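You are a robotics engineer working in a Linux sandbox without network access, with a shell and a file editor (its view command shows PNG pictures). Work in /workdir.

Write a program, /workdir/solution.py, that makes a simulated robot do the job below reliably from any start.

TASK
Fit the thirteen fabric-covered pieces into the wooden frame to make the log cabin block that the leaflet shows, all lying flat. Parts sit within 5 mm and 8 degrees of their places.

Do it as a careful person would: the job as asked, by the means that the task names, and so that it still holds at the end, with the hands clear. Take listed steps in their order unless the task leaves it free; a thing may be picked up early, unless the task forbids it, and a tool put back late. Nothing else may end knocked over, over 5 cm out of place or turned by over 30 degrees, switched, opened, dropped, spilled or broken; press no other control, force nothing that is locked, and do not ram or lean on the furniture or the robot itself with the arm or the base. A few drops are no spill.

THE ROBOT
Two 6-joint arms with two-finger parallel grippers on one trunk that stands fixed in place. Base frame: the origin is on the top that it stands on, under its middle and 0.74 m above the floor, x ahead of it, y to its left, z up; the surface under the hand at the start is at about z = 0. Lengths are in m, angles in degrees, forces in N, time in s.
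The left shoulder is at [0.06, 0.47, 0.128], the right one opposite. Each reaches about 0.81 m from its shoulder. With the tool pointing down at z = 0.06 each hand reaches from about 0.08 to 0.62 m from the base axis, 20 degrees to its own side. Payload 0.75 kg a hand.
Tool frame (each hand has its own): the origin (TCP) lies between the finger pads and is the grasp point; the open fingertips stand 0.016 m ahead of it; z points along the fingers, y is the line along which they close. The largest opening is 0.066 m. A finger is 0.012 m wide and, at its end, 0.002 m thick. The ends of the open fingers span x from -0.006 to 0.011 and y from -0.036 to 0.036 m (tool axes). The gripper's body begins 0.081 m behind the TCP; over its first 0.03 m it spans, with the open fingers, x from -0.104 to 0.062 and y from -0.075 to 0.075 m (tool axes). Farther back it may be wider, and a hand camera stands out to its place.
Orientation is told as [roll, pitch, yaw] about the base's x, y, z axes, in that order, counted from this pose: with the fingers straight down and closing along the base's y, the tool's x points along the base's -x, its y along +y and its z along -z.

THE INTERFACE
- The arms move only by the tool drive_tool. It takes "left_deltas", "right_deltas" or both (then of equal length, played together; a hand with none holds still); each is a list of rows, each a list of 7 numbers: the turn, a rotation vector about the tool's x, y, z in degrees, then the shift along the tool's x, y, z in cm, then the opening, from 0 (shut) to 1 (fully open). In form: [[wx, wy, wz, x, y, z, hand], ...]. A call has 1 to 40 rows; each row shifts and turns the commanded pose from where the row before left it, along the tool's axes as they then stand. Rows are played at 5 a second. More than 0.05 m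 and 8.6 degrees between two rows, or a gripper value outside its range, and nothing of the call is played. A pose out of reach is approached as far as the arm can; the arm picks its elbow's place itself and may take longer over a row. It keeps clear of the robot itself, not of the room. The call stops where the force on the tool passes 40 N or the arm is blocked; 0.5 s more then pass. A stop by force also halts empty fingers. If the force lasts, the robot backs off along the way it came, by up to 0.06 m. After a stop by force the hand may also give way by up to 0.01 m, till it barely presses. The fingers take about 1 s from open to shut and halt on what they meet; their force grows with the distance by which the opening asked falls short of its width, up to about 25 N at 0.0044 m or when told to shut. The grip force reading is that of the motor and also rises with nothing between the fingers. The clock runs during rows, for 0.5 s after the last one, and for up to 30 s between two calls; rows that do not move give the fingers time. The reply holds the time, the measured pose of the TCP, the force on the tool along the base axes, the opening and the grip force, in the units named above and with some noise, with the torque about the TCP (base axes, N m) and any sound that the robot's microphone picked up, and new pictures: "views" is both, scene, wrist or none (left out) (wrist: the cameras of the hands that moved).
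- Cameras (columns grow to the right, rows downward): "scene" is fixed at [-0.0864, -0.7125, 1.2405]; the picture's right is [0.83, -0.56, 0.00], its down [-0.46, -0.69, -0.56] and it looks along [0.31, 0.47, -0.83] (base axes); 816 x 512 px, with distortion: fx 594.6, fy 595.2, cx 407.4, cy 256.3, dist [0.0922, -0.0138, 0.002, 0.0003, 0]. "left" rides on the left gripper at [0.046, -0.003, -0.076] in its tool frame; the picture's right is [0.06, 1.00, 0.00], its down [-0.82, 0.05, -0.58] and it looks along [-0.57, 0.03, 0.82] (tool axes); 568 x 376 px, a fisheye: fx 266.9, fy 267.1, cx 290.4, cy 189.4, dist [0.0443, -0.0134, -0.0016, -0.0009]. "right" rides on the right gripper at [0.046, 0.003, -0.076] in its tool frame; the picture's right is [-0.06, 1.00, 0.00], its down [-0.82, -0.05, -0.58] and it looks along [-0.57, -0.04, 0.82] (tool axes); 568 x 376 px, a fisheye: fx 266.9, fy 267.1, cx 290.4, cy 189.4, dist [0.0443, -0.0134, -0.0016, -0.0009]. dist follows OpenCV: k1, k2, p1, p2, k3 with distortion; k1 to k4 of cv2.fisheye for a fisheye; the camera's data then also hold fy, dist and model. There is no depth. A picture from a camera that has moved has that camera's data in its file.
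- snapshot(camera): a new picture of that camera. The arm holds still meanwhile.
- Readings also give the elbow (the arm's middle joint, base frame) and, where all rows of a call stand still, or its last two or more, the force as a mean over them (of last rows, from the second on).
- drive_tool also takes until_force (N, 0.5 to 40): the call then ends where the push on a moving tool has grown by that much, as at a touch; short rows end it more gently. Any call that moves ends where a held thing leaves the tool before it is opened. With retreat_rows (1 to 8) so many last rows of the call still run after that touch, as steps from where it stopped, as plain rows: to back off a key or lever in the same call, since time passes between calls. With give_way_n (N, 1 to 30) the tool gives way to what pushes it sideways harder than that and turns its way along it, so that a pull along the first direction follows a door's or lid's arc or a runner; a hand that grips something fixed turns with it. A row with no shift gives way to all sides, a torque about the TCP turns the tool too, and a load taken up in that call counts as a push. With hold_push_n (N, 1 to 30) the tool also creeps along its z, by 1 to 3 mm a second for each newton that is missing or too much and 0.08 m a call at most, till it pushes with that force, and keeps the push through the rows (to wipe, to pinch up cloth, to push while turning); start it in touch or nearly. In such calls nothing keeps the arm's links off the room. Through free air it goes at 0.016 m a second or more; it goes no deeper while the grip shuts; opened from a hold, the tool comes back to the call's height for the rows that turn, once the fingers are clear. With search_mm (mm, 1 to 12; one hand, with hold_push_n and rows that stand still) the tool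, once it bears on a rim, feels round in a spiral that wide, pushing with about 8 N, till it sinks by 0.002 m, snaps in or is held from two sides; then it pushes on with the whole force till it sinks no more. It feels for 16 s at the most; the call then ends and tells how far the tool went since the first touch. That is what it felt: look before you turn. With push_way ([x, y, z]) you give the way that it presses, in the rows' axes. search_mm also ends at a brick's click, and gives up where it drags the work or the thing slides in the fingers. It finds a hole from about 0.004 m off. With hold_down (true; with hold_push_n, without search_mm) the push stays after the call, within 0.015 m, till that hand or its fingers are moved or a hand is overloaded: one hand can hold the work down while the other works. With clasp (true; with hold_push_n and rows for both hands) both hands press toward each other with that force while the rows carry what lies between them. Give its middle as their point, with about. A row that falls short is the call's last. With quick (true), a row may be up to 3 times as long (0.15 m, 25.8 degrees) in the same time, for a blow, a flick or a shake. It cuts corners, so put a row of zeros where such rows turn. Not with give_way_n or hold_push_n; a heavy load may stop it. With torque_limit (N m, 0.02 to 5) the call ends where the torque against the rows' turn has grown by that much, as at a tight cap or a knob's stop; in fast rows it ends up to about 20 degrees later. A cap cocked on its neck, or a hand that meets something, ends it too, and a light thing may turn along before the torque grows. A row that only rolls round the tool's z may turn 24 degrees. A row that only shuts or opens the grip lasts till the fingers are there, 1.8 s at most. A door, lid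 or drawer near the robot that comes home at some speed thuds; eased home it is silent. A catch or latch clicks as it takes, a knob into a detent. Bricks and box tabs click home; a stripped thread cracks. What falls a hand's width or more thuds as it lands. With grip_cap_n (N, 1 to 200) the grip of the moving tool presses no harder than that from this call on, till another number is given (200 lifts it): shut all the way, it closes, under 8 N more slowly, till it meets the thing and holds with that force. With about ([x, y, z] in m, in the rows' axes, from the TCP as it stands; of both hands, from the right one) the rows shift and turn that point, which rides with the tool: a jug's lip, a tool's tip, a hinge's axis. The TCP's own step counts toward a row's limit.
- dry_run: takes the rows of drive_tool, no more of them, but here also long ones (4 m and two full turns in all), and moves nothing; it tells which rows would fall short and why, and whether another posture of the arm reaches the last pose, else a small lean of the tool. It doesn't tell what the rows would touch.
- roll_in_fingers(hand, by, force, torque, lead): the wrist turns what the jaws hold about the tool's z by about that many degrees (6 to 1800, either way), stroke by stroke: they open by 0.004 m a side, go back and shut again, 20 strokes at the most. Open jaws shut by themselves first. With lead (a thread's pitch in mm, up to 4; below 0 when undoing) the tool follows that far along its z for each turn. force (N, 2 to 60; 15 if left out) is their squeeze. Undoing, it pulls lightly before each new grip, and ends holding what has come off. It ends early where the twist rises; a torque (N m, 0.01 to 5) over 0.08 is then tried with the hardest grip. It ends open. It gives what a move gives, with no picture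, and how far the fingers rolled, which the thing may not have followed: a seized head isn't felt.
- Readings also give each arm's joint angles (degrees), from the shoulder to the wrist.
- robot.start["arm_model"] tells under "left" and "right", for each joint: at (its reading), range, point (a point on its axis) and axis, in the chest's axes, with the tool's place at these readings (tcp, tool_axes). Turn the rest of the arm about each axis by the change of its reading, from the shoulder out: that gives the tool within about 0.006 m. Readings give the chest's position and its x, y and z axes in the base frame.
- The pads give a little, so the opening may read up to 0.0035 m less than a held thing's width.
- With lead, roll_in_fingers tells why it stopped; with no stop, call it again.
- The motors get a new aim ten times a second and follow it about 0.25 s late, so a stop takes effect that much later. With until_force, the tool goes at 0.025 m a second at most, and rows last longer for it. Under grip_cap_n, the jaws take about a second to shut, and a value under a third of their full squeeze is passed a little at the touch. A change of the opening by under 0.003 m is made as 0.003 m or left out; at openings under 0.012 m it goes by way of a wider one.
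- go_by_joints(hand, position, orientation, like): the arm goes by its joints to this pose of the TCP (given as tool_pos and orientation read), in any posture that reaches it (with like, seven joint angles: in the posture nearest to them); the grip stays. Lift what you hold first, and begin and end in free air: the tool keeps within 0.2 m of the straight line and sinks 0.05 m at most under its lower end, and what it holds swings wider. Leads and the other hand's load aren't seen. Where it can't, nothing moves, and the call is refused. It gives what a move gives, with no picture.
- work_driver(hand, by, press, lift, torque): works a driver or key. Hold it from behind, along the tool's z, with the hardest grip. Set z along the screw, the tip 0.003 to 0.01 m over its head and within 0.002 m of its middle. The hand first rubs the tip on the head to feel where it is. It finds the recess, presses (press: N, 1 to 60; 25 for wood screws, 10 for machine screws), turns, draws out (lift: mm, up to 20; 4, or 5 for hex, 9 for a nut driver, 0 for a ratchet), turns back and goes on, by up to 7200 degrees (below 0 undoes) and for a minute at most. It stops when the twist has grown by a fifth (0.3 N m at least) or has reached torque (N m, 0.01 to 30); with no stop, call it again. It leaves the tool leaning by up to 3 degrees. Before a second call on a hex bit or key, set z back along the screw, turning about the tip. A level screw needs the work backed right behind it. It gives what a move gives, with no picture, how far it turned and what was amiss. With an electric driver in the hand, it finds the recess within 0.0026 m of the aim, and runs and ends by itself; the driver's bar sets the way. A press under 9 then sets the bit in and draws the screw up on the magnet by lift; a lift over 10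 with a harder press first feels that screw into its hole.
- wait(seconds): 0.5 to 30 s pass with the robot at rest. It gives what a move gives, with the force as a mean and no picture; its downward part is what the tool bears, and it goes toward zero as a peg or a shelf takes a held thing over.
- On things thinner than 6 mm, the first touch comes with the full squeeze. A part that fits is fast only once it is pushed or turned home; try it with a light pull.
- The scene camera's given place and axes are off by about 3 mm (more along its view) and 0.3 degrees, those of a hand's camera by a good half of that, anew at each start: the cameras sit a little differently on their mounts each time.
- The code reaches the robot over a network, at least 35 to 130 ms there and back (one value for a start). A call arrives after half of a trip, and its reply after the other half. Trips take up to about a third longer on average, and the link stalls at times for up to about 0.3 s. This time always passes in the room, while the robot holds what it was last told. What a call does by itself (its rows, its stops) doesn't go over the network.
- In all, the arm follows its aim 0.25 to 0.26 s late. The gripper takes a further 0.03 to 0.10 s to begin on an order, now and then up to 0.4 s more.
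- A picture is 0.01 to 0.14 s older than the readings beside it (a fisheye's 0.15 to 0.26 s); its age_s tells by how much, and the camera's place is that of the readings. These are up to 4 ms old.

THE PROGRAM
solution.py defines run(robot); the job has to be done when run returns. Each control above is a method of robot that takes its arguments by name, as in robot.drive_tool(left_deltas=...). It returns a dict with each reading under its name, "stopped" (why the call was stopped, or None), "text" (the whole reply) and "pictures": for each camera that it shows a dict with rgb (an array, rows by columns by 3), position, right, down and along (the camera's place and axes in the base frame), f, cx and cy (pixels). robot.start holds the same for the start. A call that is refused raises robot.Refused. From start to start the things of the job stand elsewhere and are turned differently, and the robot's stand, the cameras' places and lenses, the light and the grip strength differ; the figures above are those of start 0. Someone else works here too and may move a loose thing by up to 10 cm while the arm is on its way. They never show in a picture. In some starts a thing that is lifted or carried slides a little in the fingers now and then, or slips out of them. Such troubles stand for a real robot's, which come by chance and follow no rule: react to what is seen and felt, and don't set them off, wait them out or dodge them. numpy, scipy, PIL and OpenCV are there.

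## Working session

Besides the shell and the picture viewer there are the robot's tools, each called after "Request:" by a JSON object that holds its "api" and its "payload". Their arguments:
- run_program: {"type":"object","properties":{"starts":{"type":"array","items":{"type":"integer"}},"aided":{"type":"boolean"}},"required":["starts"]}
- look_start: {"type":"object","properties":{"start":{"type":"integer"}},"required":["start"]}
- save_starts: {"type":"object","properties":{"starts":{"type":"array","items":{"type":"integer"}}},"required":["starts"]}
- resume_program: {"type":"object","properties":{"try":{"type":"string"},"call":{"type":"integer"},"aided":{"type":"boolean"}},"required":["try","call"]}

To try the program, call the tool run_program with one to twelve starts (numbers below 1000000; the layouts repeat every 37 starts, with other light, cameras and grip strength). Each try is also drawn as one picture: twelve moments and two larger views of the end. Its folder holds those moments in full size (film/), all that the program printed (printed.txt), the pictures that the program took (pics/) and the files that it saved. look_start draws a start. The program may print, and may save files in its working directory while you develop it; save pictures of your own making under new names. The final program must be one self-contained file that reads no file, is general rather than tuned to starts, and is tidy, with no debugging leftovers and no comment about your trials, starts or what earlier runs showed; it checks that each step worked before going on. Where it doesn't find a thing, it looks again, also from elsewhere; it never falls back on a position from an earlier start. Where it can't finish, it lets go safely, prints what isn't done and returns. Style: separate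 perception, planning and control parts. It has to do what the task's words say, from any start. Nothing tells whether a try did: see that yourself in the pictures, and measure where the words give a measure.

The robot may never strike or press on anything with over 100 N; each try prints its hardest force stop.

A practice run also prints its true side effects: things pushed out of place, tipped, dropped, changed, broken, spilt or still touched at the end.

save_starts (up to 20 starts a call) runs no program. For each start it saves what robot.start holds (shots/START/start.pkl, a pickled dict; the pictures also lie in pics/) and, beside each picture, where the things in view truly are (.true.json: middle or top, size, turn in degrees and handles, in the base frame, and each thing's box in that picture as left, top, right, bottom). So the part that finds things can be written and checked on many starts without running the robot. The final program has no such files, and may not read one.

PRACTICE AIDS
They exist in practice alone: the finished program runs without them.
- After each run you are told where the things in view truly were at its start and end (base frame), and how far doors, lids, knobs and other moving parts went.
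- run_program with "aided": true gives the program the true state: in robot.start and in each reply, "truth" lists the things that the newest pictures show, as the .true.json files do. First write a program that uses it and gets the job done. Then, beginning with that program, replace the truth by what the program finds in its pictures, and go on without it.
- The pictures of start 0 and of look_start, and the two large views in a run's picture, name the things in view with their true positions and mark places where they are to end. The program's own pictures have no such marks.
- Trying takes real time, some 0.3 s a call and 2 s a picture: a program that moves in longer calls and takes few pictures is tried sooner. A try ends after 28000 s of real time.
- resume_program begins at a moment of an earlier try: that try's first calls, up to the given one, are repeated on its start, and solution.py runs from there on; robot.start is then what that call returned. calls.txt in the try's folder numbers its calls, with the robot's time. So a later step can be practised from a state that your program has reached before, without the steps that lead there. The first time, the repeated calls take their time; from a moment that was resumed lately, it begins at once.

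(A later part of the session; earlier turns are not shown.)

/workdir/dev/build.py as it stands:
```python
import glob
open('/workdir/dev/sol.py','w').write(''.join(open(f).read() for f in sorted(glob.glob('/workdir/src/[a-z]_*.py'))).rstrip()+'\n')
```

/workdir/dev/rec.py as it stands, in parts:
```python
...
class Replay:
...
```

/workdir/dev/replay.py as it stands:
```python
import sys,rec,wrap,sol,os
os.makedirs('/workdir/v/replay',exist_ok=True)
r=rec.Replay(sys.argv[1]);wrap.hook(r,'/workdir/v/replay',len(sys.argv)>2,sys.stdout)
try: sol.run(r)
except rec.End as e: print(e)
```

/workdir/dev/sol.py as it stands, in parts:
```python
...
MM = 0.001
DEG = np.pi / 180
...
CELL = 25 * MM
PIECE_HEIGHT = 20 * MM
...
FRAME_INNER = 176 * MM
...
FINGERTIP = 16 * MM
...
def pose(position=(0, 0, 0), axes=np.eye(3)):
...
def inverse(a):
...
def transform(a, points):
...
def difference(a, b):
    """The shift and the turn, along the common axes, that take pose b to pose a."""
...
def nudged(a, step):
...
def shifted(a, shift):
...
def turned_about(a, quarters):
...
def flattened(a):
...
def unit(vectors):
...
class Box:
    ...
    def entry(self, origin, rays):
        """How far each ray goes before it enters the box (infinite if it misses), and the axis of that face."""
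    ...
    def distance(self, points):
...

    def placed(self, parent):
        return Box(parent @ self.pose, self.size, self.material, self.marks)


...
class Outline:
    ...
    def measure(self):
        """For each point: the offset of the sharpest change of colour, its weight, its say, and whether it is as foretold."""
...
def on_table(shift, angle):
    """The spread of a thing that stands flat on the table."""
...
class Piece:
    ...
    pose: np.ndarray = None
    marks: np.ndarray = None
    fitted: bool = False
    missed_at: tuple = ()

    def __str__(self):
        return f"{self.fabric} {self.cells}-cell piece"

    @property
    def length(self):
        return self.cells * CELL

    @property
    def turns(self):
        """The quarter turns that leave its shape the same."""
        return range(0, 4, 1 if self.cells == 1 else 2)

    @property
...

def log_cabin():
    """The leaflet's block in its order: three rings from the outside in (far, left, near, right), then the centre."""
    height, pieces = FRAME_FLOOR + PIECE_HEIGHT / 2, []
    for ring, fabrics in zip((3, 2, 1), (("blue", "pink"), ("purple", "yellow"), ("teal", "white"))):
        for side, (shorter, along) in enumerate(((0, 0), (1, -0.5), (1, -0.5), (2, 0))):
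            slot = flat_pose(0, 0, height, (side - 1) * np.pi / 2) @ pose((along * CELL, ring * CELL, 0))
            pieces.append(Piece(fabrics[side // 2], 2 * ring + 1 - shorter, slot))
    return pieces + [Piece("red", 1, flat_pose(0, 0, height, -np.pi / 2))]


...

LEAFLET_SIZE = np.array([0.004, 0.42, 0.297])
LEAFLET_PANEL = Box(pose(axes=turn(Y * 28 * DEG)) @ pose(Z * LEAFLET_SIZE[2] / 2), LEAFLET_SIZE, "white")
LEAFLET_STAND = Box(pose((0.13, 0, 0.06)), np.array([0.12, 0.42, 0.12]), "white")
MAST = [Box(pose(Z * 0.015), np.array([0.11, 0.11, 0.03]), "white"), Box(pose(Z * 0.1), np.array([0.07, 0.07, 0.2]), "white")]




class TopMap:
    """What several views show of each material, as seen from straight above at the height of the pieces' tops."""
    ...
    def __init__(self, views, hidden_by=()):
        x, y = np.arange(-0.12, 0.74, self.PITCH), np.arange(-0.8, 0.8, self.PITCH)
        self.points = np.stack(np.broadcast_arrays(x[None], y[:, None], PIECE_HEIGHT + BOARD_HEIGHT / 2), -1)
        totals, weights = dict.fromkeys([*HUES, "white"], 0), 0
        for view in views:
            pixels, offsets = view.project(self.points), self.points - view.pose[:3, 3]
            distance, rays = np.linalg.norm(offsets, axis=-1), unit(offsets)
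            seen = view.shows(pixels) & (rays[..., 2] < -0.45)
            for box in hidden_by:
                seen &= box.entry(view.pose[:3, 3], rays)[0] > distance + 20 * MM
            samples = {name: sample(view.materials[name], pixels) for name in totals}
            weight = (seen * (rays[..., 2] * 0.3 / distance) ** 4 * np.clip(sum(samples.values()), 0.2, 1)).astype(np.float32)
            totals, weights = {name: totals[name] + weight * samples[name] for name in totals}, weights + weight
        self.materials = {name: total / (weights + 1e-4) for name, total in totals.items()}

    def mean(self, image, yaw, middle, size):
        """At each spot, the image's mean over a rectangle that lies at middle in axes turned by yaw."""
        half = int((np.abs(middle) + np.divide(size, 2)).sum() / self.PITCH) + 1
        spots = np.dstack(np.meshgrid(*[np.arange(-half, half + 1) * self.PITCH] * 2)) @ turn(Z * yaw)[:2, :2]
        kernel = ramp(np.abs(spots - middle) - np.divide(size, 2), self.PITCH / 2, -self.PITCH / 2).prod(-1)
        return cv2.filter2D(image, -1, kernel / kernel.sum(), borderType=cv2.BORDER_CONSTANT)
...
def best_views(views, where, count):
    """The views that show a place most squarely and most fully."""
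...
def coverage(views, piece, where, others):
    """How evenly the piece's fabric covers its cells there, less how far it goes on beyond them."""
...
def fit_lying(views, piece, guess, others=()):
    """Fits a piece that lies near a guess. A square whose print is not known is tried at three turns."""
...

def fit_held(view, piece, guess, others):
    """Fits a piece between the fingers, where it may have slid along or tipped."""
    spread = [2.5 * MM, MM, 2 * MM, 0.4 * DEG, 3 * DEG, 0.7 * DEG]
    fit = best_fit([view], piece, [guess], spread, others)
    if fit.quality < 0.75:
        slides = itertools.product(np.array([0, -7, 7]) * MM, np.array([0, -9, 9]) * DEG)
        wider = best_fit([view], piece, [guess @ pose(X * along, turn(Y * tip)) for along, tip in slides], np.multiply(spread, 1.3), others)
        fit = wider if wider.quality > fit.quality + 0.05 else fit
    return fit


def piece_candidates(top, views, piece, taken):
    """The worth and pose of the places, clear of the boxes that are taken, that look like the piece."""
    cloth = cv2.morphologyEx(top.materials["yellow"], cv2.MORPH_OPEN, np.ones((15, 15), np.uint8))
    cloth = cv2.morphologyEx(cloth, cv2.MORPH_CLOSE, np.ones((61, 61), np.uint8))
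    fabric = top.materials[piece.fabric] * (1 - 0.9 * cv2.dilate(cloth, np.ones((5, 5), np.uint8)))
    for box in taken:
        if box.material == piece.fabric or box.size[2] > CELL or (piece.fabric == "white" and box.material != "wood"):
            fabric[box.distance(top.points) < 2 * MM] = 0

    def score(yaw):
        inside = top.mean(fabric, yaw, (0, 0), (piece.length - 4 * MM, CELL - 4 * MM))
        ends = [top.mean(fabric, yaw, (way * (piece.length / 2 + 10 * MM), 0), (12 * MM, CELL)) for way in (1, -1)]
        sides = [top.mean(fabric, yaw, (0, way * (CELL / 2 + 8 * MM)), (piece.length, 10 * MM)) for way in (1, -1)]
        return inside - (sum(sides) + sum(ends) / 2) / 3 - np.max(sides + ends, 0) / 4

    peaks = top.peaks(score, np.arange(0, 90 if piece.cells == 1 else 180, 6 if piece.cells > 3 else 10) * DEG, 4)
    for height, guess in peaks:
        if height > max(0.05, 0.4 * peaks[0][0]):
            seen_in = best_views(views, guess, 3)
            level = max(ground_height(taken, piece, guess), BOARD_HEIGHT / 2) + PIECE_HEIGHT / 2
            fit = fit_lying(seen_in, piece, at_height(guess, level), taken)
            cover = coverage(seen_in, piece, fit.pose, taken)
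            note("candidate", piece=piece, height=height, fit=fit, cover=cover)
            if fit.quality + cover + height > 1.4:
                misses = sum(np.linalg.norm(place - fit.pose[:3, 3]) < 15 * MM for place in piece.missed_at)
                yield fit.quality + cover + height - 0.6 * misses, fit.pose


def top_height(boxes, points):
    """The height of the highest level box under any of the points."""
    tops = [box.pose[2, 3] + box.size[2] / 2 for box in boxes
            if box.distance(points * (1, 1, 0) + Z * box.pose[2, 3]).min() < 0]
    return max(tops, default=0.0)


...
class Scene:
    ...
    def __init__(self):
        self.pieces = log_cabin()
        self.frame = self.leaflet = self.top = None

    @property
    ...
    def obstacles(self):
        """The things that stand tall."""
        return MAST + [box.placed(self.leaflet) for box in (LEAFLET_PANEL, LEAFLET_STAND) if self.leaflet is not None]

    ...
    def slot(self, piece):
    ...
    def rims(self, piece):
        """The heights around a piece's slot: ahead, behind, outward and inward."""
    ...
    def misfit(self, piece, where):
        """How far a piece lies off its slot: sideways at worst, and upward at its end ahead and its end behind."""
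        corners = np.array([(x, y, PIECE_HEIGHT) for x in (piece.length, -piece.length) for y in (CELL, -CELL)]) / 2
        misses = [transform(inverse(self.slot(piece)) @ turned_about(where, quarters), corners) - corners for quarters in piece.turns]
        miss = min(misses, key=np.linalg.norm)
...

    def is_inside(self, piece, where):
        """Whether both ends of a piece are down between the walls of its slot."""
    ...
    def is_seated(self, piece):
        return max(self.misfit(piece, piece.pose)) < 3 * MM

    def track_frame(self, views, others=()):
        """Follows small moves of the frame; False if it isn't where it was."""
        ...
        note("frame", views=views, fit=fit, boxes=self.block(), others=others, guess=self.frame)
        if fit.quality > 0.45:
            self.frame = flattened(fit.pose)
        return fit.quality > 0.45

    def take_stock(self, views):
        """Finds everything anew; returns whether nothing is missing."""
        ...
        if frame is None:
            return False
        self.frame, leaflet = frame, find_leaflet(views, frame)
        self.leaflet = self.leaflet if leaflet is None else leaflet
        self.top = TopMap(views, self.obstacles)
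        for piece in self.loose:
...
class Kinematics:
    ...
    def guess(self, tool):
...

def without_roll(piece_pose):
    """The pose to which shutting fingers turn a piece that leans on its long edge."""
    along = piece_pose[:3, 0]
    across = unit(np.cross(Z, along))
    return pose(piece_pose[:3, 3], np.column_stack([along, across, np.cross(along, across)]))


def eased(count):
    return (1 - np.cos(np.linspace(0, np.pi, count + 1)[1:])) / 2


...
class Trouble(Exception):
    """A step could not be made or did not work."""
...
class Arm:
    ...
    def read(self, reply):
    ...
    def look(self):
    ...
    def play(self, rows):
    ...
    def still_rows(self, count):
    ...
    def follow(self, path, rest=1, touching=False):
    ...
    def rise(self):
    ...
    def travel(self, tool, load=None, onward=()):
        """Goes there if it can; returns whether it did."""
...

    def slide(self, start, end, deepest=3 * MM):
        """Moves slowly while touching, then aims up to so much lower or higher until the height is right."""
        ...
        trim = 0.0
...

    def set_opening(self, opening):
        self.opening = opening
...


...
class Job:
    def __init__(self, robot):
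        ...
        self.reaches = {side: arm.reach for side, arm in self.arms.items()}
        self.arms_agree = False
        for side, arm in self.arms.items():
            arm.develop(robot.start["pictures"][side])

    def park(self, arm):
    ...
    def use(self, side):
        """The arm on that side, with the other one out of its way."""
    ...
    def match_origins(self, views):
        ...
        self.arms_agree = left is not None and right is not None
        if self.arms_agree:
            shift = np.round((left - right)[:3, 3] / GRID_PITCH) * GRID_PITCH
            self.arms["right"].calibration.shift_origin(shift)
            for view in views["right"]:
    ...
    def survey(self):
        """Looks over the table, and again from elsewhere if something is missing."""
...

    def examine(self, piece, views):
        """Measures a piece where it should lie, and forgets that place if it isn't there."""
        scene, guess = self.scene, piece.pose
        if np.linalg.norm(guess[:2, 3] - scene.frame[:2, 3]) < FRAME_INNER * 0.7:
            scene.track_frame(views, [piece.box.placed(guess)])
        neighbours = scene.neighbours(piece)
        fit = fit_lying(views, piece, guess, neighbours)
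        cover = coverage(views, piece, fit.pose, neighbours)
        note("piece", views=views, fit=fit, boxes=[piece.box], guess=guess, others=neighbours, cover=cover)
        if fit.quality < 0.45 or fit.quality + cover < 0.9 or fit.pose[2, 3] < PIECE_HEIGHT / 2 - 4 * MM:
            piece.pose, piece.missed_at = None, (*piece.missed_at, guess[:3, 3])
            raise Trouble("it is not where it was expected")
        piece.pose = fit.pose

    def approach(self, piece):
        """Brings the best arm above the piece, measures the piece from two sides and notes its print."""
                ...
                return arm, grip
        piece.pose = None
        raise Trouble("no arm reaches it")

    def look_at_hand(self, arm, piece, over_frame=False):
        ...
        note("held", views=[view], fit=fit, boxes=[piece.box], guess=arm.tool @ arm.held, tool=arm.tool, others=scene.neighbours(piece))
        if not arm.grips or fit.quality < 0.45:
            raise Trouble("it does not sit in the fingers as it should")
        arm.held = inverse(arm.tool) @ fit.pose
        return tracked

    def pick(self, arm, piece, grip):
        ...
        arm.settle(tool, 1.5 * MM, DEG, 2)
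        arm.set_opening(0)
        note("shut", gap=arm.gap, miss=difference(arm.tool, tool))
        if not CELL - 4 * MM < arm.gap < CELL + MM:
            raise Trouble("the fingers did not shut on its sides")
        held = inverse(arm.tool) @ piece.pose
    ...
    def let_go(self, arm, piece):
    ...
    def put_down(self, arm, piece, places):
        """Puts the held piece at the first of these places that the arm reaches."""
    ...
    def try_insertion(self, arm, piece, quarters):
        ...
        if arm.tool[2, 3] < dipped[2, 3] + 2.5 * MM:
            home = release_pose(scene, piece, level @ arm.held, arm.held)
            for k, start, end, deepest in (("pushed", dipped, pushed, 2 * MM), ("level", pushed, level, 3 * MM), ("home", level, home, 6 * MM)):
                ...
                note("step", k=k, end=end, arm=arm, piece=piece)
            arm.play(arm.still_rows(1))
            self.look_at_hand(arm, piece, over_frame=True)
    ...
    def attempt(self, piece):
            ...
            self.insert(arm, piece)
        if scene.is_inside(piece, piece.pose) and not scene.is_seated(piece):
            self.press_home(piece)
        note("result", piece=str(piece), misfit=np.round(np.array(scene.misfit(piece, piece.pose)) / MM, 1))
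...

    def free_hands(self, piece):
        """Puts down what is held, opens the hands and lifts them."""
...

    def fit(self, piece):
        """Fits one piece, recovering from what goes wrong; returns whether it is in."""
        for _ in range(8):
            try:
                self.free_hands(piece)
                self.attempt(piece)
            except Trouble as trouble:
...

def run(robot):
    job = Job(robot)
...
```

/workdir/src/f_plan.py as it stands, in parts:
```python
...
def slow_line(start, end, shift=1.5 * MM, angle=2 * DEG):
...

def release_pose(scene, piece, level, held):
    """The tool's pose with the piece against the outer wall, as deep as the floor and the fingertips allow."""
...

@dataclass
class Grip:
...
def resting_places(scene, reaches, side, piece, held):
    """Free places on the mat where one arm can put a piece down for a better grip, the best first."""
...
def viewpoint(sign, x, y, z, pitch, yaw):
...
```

```bash
cd /workdir && cp dev/sol.py v/sol_011b.py && python3 - <<'E'
import re
def sub(f,a,b,n=1):
    s=open(f).read();assert s.count(a)>=1,(f,a);s=s.replace(a,b) if n==0 else s.replace(a,b,n);open(f,'w').write(s)
d='src/d_block.py';f='src/f_plan.py';g='src/g_arm.py';h='src/h_job.py';a='src/a_geom.py'
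sub(d,'"white")]\n\n\n\n\nclass TopMap','"white")]\n\n\nclass TopMap')
sub(d,'''        self.materials = {name: total / (weights + 1e-4) for name, total in totals.items()}
''','''        self.materials = {name: total / (weights + 1e-4) for name, total in totals.items()}

    def table(self):
        """The area that the mat spans."""
        mat = cv2.morphologyEx((self.materials["mat"] > 0.7).astype(np.uint8), cv2.MORPH_OPEN, np.ones((11, 11), np.uint8))
        return cv2.fillConvexPoly(np.zeros_like(mat), cv2.convexHull(cv2.findNonZero(mat)), 1) if mat.any() else mat
''')
sub(d,'''    fabric = top.materials[piece.fabric] * (1 - 0.9 * cv2.dilate(cloth, np.ones((5, 5), np.uint8)))
    for box in taken:
        if box.material == piece.fabric or box.size[2] > CELL or (piece.fabric == "white" and box.material != "wood"):
            fabric[box.distance(top.points) < 2 * MM] = 0
''','''    fabric = top.materials[piece.fabric] * top.table() * (1 - 0.9 * cv2.dilate(cloth, np.ones((5, 5), np.uint8)))
    for box in taken:
        if box.size[2] > CELL:
            fabric[box.distance(top.points) < 15 * MM] = 0
        elif box.material == piece.fabric or (piece.fabric == "white" and box.material != "wood"):
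            fabric[box.distance(top.points) < 2 * MM] = 0
''')
sub(d,"6 if piece.cells > 3 else 10) * DEG, 4)","6 if piece.cells > 3 else 10) * DEG, 6)")
sub(d,'''        self.frame = self.leaflet = self.top = None
''','''        self.base = np.eye(4)
        self.frame = self.leaflet = self.top = None
''')
sub(d,'''        return MAST + [box.placed(self.leaflet) for box in (LEAFLET_PANEL, LEAFLET_STAND) if self.leaflet is not None]''',
'''        leaflet = [] if self.leaflet is None else [box.placed(self.leaflet) for box in (LEAFLET_PANEL, LEAFLET_STAND)]
        return [box.placed(self.base) for box in MAST] + leaflet''')
sub(d,"misses = [transform(inverse(self.slot(piece)) @ turned_about(where, quarters), corners) - corners for quarters in piece.turns]",
"where = inverse(self.slot(piece)) @ without_roll(where)\n        misses = [transform(turned_about(where, quarters), corners) - corners for quarters in piece.turns]")
sub(d,'''        if fit.quality > 0.45:
            self.frame = flattened(fit.pose)
''','''        if fit.quality > 0.45:
            known = np.diag(np.square(on_table(1.5 * MM, 0.4 * DEG)))
            gain = known @ np.linalg.inv(known + POINTS_PER_EDGE * fit.covariance)
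            self.frame = flattened(nudged(self.frame, gain @ difference(fit.pose, self.frame)))
''')
sub(d,'''LEAFLET_SIZE = np''','''POINTS_PER_EDGE = 10
LEAFLET_SIZE = np''')
s=open(f).read()
old=s[s.index('def without_roll'):s.index('def eased(')]
sub(f,old,'')
sub(d,'''def log_cabin():''','''def without_roll(piece_pose):
    """The piece's pose, turned about the middle line of its top until that is level across."""
    along = piece_pose[:3, 0]
    across = unit(np.cross(Z, along))
    top = transform(piece_pose, Z * PIECE_HEIGHT / 2)
    return pose(top, np.column_stack([along, across, np.cross(along, across)])) @ pose(-Z * PIECE_HEIGHT / 2)


def log_cabin():''')
E
cd dev && cat > t22.py <<'E'
import sys,rec,wrap,sol,os,pickle
from viz import *
exec(open('/workdir/v/sol_011.py').read(),globals())
r=rec.Replay(sys.argv[1])
def note(tag,**k):
    if tag=='frame':
        f=k['fit'];known=np.diag(np.square(on_table(1.5*MM,.4*DEG)));gain=known@np.linalg.inv(known+10*f.covariance);d=difference(f.pose,k['guess'])
        print(r.n,len(k['views']),'q%.2f n%d'%(f.quality,f.support),'sd',np.sqrt(np.diag(f.covariance))[[0,1,5]]/[MM,MM,DEG],'d',d[[0,1,5]]/[MM,MM,DEG],'->',(gain@d)[[0,1,5]]/[MM,MM,DEG],flush=True)
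    if r.n>300: raise rec.End()
try: run(r)
except rec.End as e: print(e)
E
time python3 t22.py 011_start0
```

```text
52 1 q0.75 n88 sd [0.1  0.14 0.08] d [-0.94 -1.51 -0.11] -> [-0.89 -1.42 -0.08]
54 1 q0.79 n79 sd [0.1  0.18 0.07] d [-0.18 -0.28 -0.05] -> [-0.18 -0.25 -0.04]
64 1 q0.54 n35 sd [0.12 0.12 0.07] d [ 0.78 -1.07 -0.67] -> [ 0.77 -1.1  -0.58]
71 2 q0.90 n300 sd [0.07 0.08 0.05] d [ 1.18  0.37 -0.03] -> [ 1.2   0.44 -0.05]
88 2 q0.87 n438 sd [0.05 0.07 0.03] d [ 0.22 -0.1   0.11] -> [ 0.23 -0.08  0.11]
105 1 q0.81 n64 sd [0.55 0.09 0.09] d [ 0.09 -0.21 -0.07] -> [ 0.14 -0.25 -0.04]
107 1 q0.74 n56 sd [0.5  0.09 0.09] d [0.08 0.07 0.05] -> [0.11 0.08 0.03]
118 1 q0.77 n36 sd [0.59 0.1  0.08] d [ 1.02  0.11 -0.05] -> [ 0.72  0.14 -0.06]
125 2 q0.84 n265 sd [0.07 0.06 0.05] d [-0.5   0.13  0.02] -> [-0.55  0.12  0.05]
143 1 q0.85 n91 sd [0.14 0.19 0.14] d [-0.45  0.26  0.12] -> [-0.46  0.25  0.08]
145 1 q0.73 n37 sd [0.14 0.18 0.16] d [ 0.33  0.31 -0.72] -> [ 0.02  0.24 -0.26]
158 1 q0.64 n24 sd [0.1  0.55 0.12] d [ 0.27 -2.7   0.13] -> [ 0.23 -1.59  0.14]
165 2 q0.76 n271 sd [0.05 0.06 0.04] d [-0.18  2.58  0.41] -> [-0.22  2.49  0.34]
176 2 q0.79 n298 sd [0.05 0.07 0.04] d [ 0.15  0.25 -0.14] -> [ 0.13  0.22 -0.13]
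181 2 q0.78 n306 sd [0.05 0.06 0.04] d [-0.13 -0.18  0.16] -> [-0.15 -0.2   0.13]
189 1 q0.80 n79 sd [0.15 0.21 0.16] d [-0.24  0.27 -0.01] -> [-0.31  0.18  0.01]
191 1 q0.73 n38 sd [0.13 0.23 0.14] d [ 0.25  0.35 -0.58] -> [ 0.05  0.26 -0.24]
198 1 q0.52 n16 sd [0.12 0.63 0.13] d [-0.35 -2.54 -0.4 ] -> [-0.4  -1.23 -0.14]
205 2 q0.69 n262 sd [0.06 0.07 0.05] d [-0.29  3.19  0.34] -> [-0.33  3.03  0.29]
219 1 q0.80 n160 sd [0.08 0.08 0.06] d [-0.14 -0.1   0.13] -> [-0.2  -0.14  0.14]
221 1 q0.81 n152 sd [0.09 0.08 0.06] d [ 0.02 -0.12  0.09] -> [ 0.09 -0.12  0.12]
228 1 q0.72 n75 sd [0.15 0.07 0.08] d [ 0.49 -0.12 -0.04] -> [ 0.44 -0.13 -0.02]
235 2 q0.78 n398 sd [0.05 0.05 0.03] d [-0.54  0.32 -0.03] -> [-0.51  0.29 -0.  ]
250 1 q0.91 n90 sd [0.09 0.43 0.14] d [ 0.06 -0.56  0.11] -> [ 0.15 -0.43 -0.01]
252 1 q0.95 n86 sd [0.08 0.4  0.13] d [ 0.2   0.1  -0.05] -> [ 0.22 -0.08 -0.06]
260 1 q0.74 n35 sd [0.13 0.44 0.2 ] d [-0.31 -0.53 -0.22] -> [-0.37 -0.25 -0.08]
267 2 q0.85 n361 sd [0.04 0.08 0.04] d [-0.11 -0.44 -0.16] -> [-0.1  -0.44 -0.16]
280 1 q0.86 n135 sd [0.12 0.08 0.08] d [-0.21  0.35  0.13] -> [-0.27  0.41  0.14]
282 1 q0.82 n145 sd [0.09 0.08 0.08] d [-0.2   0.2   0.27] -> [-0.22  0.22  0.22]
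292 1 q0.73 n60 sd [0.11 0.09 0.12] d [-0.46 -0.74 -0.78] -> [-0.28 -0.53 -0.53]
299 2 q0.84 n475 sd [0.06 0.04 0.04] d [0.55 0.25 0.28] -> [0.56 0.25 0.25]

real	0m54.589s
user	1m7.491s
sys	0m0.486s
```

```bash
cd /workdir && cat > dev/ed.py <<'E'
def sub(f,a,b):
    f='/workdir/src/'+dict(a='a_geom',b='b_cam',c='c_colour',d='d_block',e='e_model',f='f_plan',g='g_arm',h='h_job')[f]+'.py'
    s=open(f).read();assert s.count(a)==1,(f,s.count(a),a);open(f,'w').write(s.replace(a,b))
def between(f,a,b,new):
    f='/workdir/src/'+dict(a='a_geom',b='b_cam',c='c_colour',d='d_block',e='e_model',f='f_plan',g='g_arm',h='h_job')[f]+'.py'
    s=open(f).read();assert s.count(a)==1,(f,a);i=s.index(a);j=s.index(b,i+1) if b else len(s);open(f,'w').write(s[:i]+new+s[j:])
E
cd dev && python3 - <<'E'
from ed import *
sub('d','POINTS_PER_EDGE = 10','POINTS_PER_EDGE = 25')
between('d','def without_roll','def log_cabin','''def without_roll(piece_pose, up=Z):
    """The piece's pose, turned about the middle line of its top until that is level across."""
    along = piece_pose[:3, 0]
    across = unit(np.cross(up, along))
    top = transform(piece_pose, Z * PIECE_HEIGHT / 2)
    return pose(top, np.column_stack([along, across, np.cross(along, across)])) @ pose(-Z * PIECE_HEIGHT / 2)


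''')
between('f','def release_pose','@dataclass','''def seating_poses(scene, piece, level, held):
    """The tool's poses with the level piece against the outer wall, and then as deep as floor and fingertips allow."""
    place = transform(scene.slot(piece), (0.5 * MM, 2.5 * MM, 0))
    home = pose(place, level[:3, :3]) @ inverse(held)
    tips = transform(home, [[-6 * MM, 0, FINGERTIP], [6 * MM, 0, FINGERTIP]])[:, 2].min()
    return shifted(home, Z * (level[2, 3] - place[2])), shifted(home, Z * max(MM, max(scene.rims(piece)[2:]) + MM - tips))


''')
between('g','    def slide(','    def set_opening','''    def slide(self, start, end, way=Z, within=1.2 * MM, most=3 * MM):
        """Moves slowly while touching; then, till it is within so much of the end along that way, aims beyond it."""
        self.follow(slow_line(start, end), rest=0, touching=True)
        trim = 0.0
        for _ in range(4):
            miss = (end - self.tool)[:3, 3] @ way
            if abs(miss) < within or abs(trim) >= most:
                return
            trim = np.clip(trim + 0.6 * miss, -most, most)
            self.follow([shifted(end, way * trim)], rest=0, touching=True)

''')
sub('h','''        if self.arms_agree:
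            shift''','''        if self.arms_agree:
            self.scene.base = flattened(self.arms["left"].calibration.base)
            shift''')
sub('h','''        piece.pose = None
        raise Trouble("no arm reaches it")''','''        piece.forget()
        raise Trouble("no arm reaches it")''')
sub('h','''            piece.pose, piece.missed_at = None, (*piece.missed_at, guess[:3, 3])
''','''            piece.forget()
''')
sub('d','''    @property
    def length(self):''','''    def forget(self):
        """Notes that the place where it was thought to lie led to nothing."""
        self.pose, self.missed_at = None, (*self.missed_at, self.pose[:3, 3])

    @property
    def length(self):''')
sub('h','''        if not arm.grips or fit.quality < 0.45:
            raise Trouble("it does not sit in the fingers as it should")
        arm.held = inverse(arm.tool) @ fit.pose
''','''        if not arm.grips or fit.quality < 0.4:
            raise Trouble("it does not sit in the fingers as it should")
        arm.held = without_roll(inverse(arm.tool) @ fit.pose, -Z)
''')
sub('h','''        arm.set_opening(0)
        note("shut"''','''        arm.set_opening(0)
        if arm.gap > CELL - MM:
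            arm.play(arm.still_rows(3))
        note("shut"''')
between('h','            home = release_pose','            arm.play(arm.still_rows(1))','''            beside, home = seating_poses(scene, piece, level @ arm.held, arm.held)
            arm.slide(dipped, pushed, most=2 * MM)
            note("step", k="pushed", end=pushed, arm=arm, piece=piece)
            arm.slide(pushed, level)
            note("step", k="level", end=level, arm=arm, piece=piece)
            arm.slide(level, beside, scene.slot(piece)[:3, 1], within=3.5 * MM, most=4 * MM)
            note("step", k="beside", end=beside, arm=arm, piece=piece)
            arm.slide(beside, home, most=6 * MM)
            note("step", k="home", end=home, arm=arm, piece=piece)
''')
sub('h','''        if scene.is_inside(piece, piece.pose) and not scene.is_seated(piece):
''','''        if scene.is_inside(piece, piece.pose) and max(scene.misfit(piece, piece.pose)[1:]) > SEATED:
''')
sub('d','''        return max(self.misfit(piece, piece.pose)) < 3 * MM''','''        return max(self.misfit(piece, piece.pose)) < SEATED''')
sub('d','''POINTS_PER_EDGE = 25''','''SEATED = 3 * MM
POINTS_PER_EDGE = 25''')
between('h','def run(robot):',None,'''    def check_block(self):
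        """Looks over the finished block, and takes every piece that seems out of place for a loose one."""
        scene, views = self.scene, []
        for side in self.arms:
            arm = self.use(side)
            views += [arm.look() for spot in block_viewpoints(scene, arm.kinematics.sign) if arm.travel(spot)]
        if not scene.track_frame(views):
            self.survey()
        for piece in scene.pieces:
            piece.pose, piece.fitted = scene.slot(piece), False
            fit, cover = scene.measure(piece, best_views(views, piece.pose, 3))
            note("check", piece=str(piece), q=round(fit.quality, 2), cover=round(cover, 2), misfit=np.round(np.array(scene.misfit(piece, fit.pose)) / MM, 1))
            piece.fitted = is_convincing(fit, cover) and max(scene.misfit(piece, fit.pose)) < SEATED + MM

    def build(self):
        """Fits the pieces in the leaflet's order, and goes over those again that the check finds amiss."""
        for round_ in range(3):
            if not all(self.fit(piece) for piece in self.scene.loose):
                return
            if round_ < 2:
                self.check_block()
            if not self.scene.loose:
                return

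    def finish(self):
        self.free_hands()
        for arm in self.arms.values():
            self.park(arm)


def run(robot):
    job = Job(robot)
    for step in (job.build, job.finish):
        try:
            step()
        except Trouble as trouble:
            print(f"Could not go on: {trouble}.")
    if job.scene.loose:
        print("Not fitted:", ", ".join(map(str, job.scene.loose)))
''')
sub('h','''        return False


    def check_block''','''        return False

    def check_block''')
between('h','    def examine(','    def approach','''    def examine(self, piece, views):
        """Measures a piece where it should lie, and forgets that place if it isn't there."""
        scene = self.scene
        if np.linalg.norm(piece.pose[:2, 3] - scene.frame[:2, 3]) < FRAME_INNER * 0.7:
            scene.track_frame(views, [piece.box.placed(piece.pose)])
        fit, cover = scene.measure(piece, views)
        note("piece", views=views, fit=fit, boxes=[piece.box], guess=piece.pose, others=scene.neighbours(piece), cover=cover)
        if not is_convincing(fit, cover):
            piece.forget()
            raise Trouble("it is not where it was expected")
        piece.pose = fit.pose

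''')
sub('d','''    def track_frame(''','''    def measure(self, piece, views):
        """The fit of a piece near where it should lie, and how well its fabric covers that place."""
        neighbours = self.neighbours(piece)
        fit = fit_lying(views, piece, piece.pose, neighbours)
        return fit, coverage(views, piece, fit.pose, neighbours)

    def track_frame(''')
sub('d','''def fit_held(''','''def is_convincing(fit, cover):
    return fit.quality > 0.45 and fit.quality + cover > 0.9 and fit.pose[2, 3] > PIECE_HEIGHT / 2 - 4 * MM


def fit_held(''')
between('h','    def free_hands(','    def fit(','''    def free_hands(self):
        """Puts down what is held, opens the hands and lifts them."""
        for arm in self.arms.values():
            piece = self.in_work
            if arm.grips and arm.held is not None:
                arm.rise()
                try:
                    self.put_down(arm, piece, resting_places(self.scene, self.reaches, arm.side, piece, arm.held)[:15])
                except Trouble:
                    pass
            if arm.held is not None and not arm.grips:
                piece.pose = arm.held = None
            if arm.opening == 0:
                self.let_go(arm, piece)
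            arm.rise()

''')
sub('h','''        for _ in range(8):
            try:
                self.free_hands(piece)
''','''        self.in_work = piece
        for _ in range(8):
            try:
                self.free_hands()
''')
sub('h','''        self.arms_agree = False
''','''        self.arms_agree, self.in_work = False, None
''')
open('/workdir/src/f_plan.py','a').write('''

def block_viewpoints(scene, sign):
    """Poses above the frame's half on one arm's side."""
    x, y = scene.frame[:2, 3]
    return [viewpoint(sign, x + ahead, sign * y + 0.04, 0.11, 0, 0) for ahead in (-0.05, 0.03)]
''')
E
python3 build.py; python3 -c "import sol"; cat build.py
```

```text
import glob
open('/workdir/dev/sol.py','w').write(''.join(open(f).read() for f in sorted(glob.glob('/workdir/src/[a-z]_*.py'))).rstrip()+'\n')
```

```bash
cd /workdir/dev && time python3 replay.py 011_start0 2>&1 | grep -v "candidate [bpty]" | cut -c1-150 | tail -32
```

```text
38 t44 find frame q0.89 [340. -32.] 0.3
38 t44 find frame q0.91 [366. -32.] 0.3
38 t44 find leaflet q0.78 [528. -26.] 3.8
38 t44 candidate red 1-cell piece [409. 307.  15.] h0.41 q0.83 c0.85
38 t44 candidate red 1-cell piece [ 328. -281.   17.] h0.21 q0.51 c-0.05
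38 t44 candidate white 2-cell piece [527. 359.  11.] h0.78 q0.87 c0.88
38 t44 candidate white 2-cell piece [ 43. -92.  14.] h0.38 q0.39 c0.84
38 t44 candidate white 2-cell piece [240. 119.  25.] h0.34 q0.16 c0.48
38 t44 candidate white 2-cell piece [523.  47.  21.] h0.34 q0.43 c0.98
38 t44 candidate white 2-cell piece [526.  19.  14.] h0.34 q0.47 c0.86
38 t44 candidate white 1-cell piece [514. 359.  11.] h0.61 q0.64 c0.24
38 t44 candidate white 1-cell piece [530.  18.  14.] h0.46 q0.50 c1.00
38 t44 candidate white 1-cell piece [525.  60.  21.] h0.45 q0.47 c1.00
38 t44 candidate white 1-cell piece [242. 113.  15.] h0.43 q0.63 c0.96
38 t44 candidate white 1-cell piece [557. 179.  16.] h0.43 q0.56 c0.47
38 t44 candidate white 1-cell piece [  46. -100.   11.] h0.43 q0.83 c1.00
38 t44 survey missing []
40 t74 plan blue 7-cell piece left cost 2.3 lean -16 along -35 roll 0
43 t76 piece q0.94 n240 g11 [-0.1 -0.6  1.2|-3.33 -0.20  0.01] c0.96
47 t81 shut gap=0.0234 [ 0.4 -0.2 -0.3|-0.18  0.28 -0.01]
49 t83 held q0.97 n268 g1 [ 0.3  0.2 -0.1| 0.00 -0.19 -0.02] hand [-32.9  0.2 27.8| 0.00 15.74  0.02]
52 t87 frame q0.75 n88 g1 [-1.0 -1.5 -0.2| 0.06  0.02 -0.11]
52 t87 held q0.98 n274 g1 [-0.1 -0.8 -0.7| 0.08  0.26  0.01] hand [-32.6 -0.6 28.5|-0.09 16.00  0.02]
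54 t89 frame q0.76 n77 g1 [-0.3 -0.5  0.0| 0.02  0.03 -0.10]
54 t89 held q0.96 n271 g1 [-0.3 -0.4 -0.2| 0.23  0.11  0.02] hand [-32.3 -1.0 28.6|-0.23 16.12  0.02]
54 t89 step above [-0.2 -0.8 -0.6|-0.26  0.27  0.07] F[0. 1. 3.]
57 t95 step dipped [-0.0  0.8  0.9|-0.26  0.18 -0.06] F[-5. -4. -5.]
58 t97 step pushed [-2.2  1.7 -0.6|-0.45  0.27  0.01] F[-18. -14.  -1.]
61 t100 step level [-1.6  1.0 -2.7|-0.44  0.46  0.20] F[ 2.  2. -5.]
62 t102 step beside [ 1.3 -2.8 -2.3|-0.43  0.07 -0.00] F[-12. -11.  -0.]
63 t103 step home [ 1.3 -2.7  0.4|-0.43  0.07 -0.00] F[-11. -11.   0.]
diverged at 64: drive_tool vs snapshot
real	0m31.989s
user	0m38.316s
sys	0m0.392s
```

```bash
cd /workdir/dev && python3 - <<'E'
from ed import *
sub('d','seen &= box.entry(view.pose[:3, 3], rays)[0] > distance + 20 * MM','seen &= np.isinf(box.entry(view.pose[:3, 3], rays)[0])')
sub('d','''    peaks = top.peaks(score, np.arange(0, 90 if piece.cells == 1 else 180, 6 if piece.cells > 3 else 10) * DEG, 6)
''','''    yaws = np.arange(0, 90 if piece.cells == 1 else 180, 6 if piece.cells > 3 else 10) * DEG
    peaks = top.peaks(score, yaws, (8 if piece.fabric == "white" else 4) + len(piece.missed_at))
''')
E
python3 build.py; time python3 replay.py 011_start0 2>&1 | grep "candidate" | cut -c1-150 | tail -52; cp sol.py ../v/sol_012.py
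```

```text
38 t44 candidate blue 7-cell piece [368. 177.  15.] h0.83 q0.99 c0.95
38 t44 candidate blue 7-cell piece [507. 296.  12.] h0.75 q0.77 c0.01
38 t44 candidate blue 7-cell piece [507. 296.  13.] h0.75 q0.78 c0.02
38 t44 candidate blue 6-cell piece [520. 300.  13.] h0.87 q0.90 c0.91
38 t44 candidate blue 6-cell piece [377. 168.  15.] h0.55 q0.93 c-0.09
38 t44 candidate blue 6-cell piece [359. 186.  15.] h0.54 q0.91 c-0.06
38 t44 candidate pink 6-cell piece [ 328. -264.   17.] h0.52 q0.86 c0.85
38 t44 candidate pink 6-cell piece [220. 142.  11.] h0.40 q0.79 c0.00
38 t44 candidate pink 6-cell piece [ 328. -301.   15.] h0.32 q0.61 c-1.21
38 t44 candidate pink 6-cell piece [ 328. -242.   17.] h0.30 q0.71 c-1.09
38 t44 candidate pink 5-cell piece [212. 152.  11.] h0.47 q0.93 c0.70
38 t44 candidate pink 5-cell piece [ 328. -277.   17.] h0.40 q0.82 c-0.02
38 t44 candidate pink 5-cell piece [ 328. -276.   17.] h0.40 q0.81 c-0.04
38 t44 candidate pink 5-cell piece [ 328. -253.   18.] h0.38 q0.82 c-0.22
38 t44 candidate purple 5-cell piece [ 452. -310.   16.] h0.90 q0.99 c0.86
38 t44 candidate purple 5-cell piece [ 222. -287.   14.] h0.76 q0.72 c0.00
38 t44 candidate purple 5-cell piece [ 482. -318.   15.] h0.48 q0.76 c-1.25
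38 t44 candidate purple 4-cell piece [ 228. -276.   14.] h0.92 q0.86 c0.81
38 t44 candidate purple 4-cell piece [ 465. -313.   15.] h0.64 q0.89 c-0.20
38 t44 candidate purple 4-cell piece [ 440. -306.   16.] h0.57 q0.91 c-0.19
38 t44 candidate yellow 4-cell piece [ 268. -469.   14.] h0.78 q0.83 c0.87
38 t44 candidate yellow 4-cell piece [ 375. -200.   18.] h0.69 q0.60 c0.09
38 t44 candidate yellow 3-cell piece [ 377. -212.   16.] h0.80 q0.81 c0.95
38 t44 candidate yellow 3-cell piece [ 269. -482.   12.] h0.54 q0.69 c-0.16
38 t44 candidate yellow 3-cell piece [ 269. -457.   16.] h0.53 q0.73 c0.18
38 t44 candidate teal 3-cell piece [359. 374.  14.] h0.42 q0.88 c0.82
38 t44 candidate teal 3-cell piece [ 328. -385.   15.] h0.33 q0.56 c0.19
38 t44 candidate teal 2-cell piece [ 328. -398.   15.] h0.46 q0.89 c0.92
38 t44 candidate teal 2-cell piece [361. 361.  16.] h0.32 q0.78 c0.07
38 t44 candidate teal 2-cell piece [358. 386.  13.] h0.25 q0.77 c-0.06
38 t44 candidate red 1-cell piece [409. 307.  15.] h0.41 q0.83 c0.85
38 t44 candidate red 1-cell piece [ 328. -281.   17.] h0.21 q0.51 c-0.05
38 t44 candidate white 2-cell piece [527. 359.  11.] h0.78 q0.87 c0.88
38 t44 candidate white 2-cell piece [ 43. -92.  14.] h0.38 q0.39 c0.84
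38 t44 candidate white 2-cell piece [240. 119.  25.] h0.34 q0.16 c0.48
38 t44 candidate white 1-cell piece [514. 359.  11.] h0.61 q0.64 c0.24
38 t44 candidate white 1-cell piece [242. 113.  15.] h0.43 q0.63 c0.96
38 t44 candidate white 1-cell piece [  46. -100.   11.] h0.43 q0.83 c1.00
38 t44 candidate white 1-cell piece [186. 184.  15.] h0.36 q0.68 c0.96
38 t44 candidate white 1-cell piece [209. 156.  16.] h0.30 q0.64 c0.61
38 t44 candidate white 1-cell piece [366. 119.  11.] h0.27 q0.35 c-0.39
38 t44 candidate white 1-cell piece [198. 170.  16.] h0.27 q0.70 c0.72
38 t44 candidate white 1-cell piece [220. 142.  20.] h0.26 q0.57 c0.43
real	0m31.650s
user	0m37.837s
sys	0m0.363s
```

```bash
cd /workdir/dev && python3 - <<'E'
from ed import *
sub('c','''    def placed(self''','''    def ground_distance(self, points):
        """The distance as seen from above, for a box that lies about level."""
        return self.distance(points * (1, 1, 0) + Z * self.pose[2, 3])

    def placed(self''')
sub('d','''            fabric[box.distance(top.points) < 2 * MM] = 0''','''            fabric[box.ground_distance(top.points) < 2 * MM] = 0''')
sub('d','''    tops = [box.pose[2, 3] + box.size[2] / 2 for box in boxes
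            if box.distance(points * (1, 1, 0) + Z * box.pose[2, 3]).min() < 0]
    return max(tops, default=0.0)''','''    return max((box.pose[2, 3] + box.size[2] / 2 for box in boxes if box.ground_distance(points).min() < 0), default=0.0)''')
E
python3 build.py; time python3 replay.py 011_start0 2>&1 | grep "candidate white" | cut -c1-150 | tail -52; cp sol.py ../v/sol_012.py
```

```text
38 t44 candidate white 2-cell piece [527. 359.  11.] h0.78 q0.87 c0.88
38 t44 candidate white 2-cell piece [ 43. -92.  14.] h0.38 q0.39 c0.84
38 t44 candidate white 1-cell piece [514. 359.  11.] h0.61 q0.64 c0.24
38 t44 candidate white 1-cell piece [  46. -100.   11.] h0.43 q0.83 c1.00
38 t44 candidate white 1-cell piece [366. 119.  11.] h0.27 q0.35 c-0.39
real	0m30.554s
user	0m36.103s
sys	0m0.310s
```

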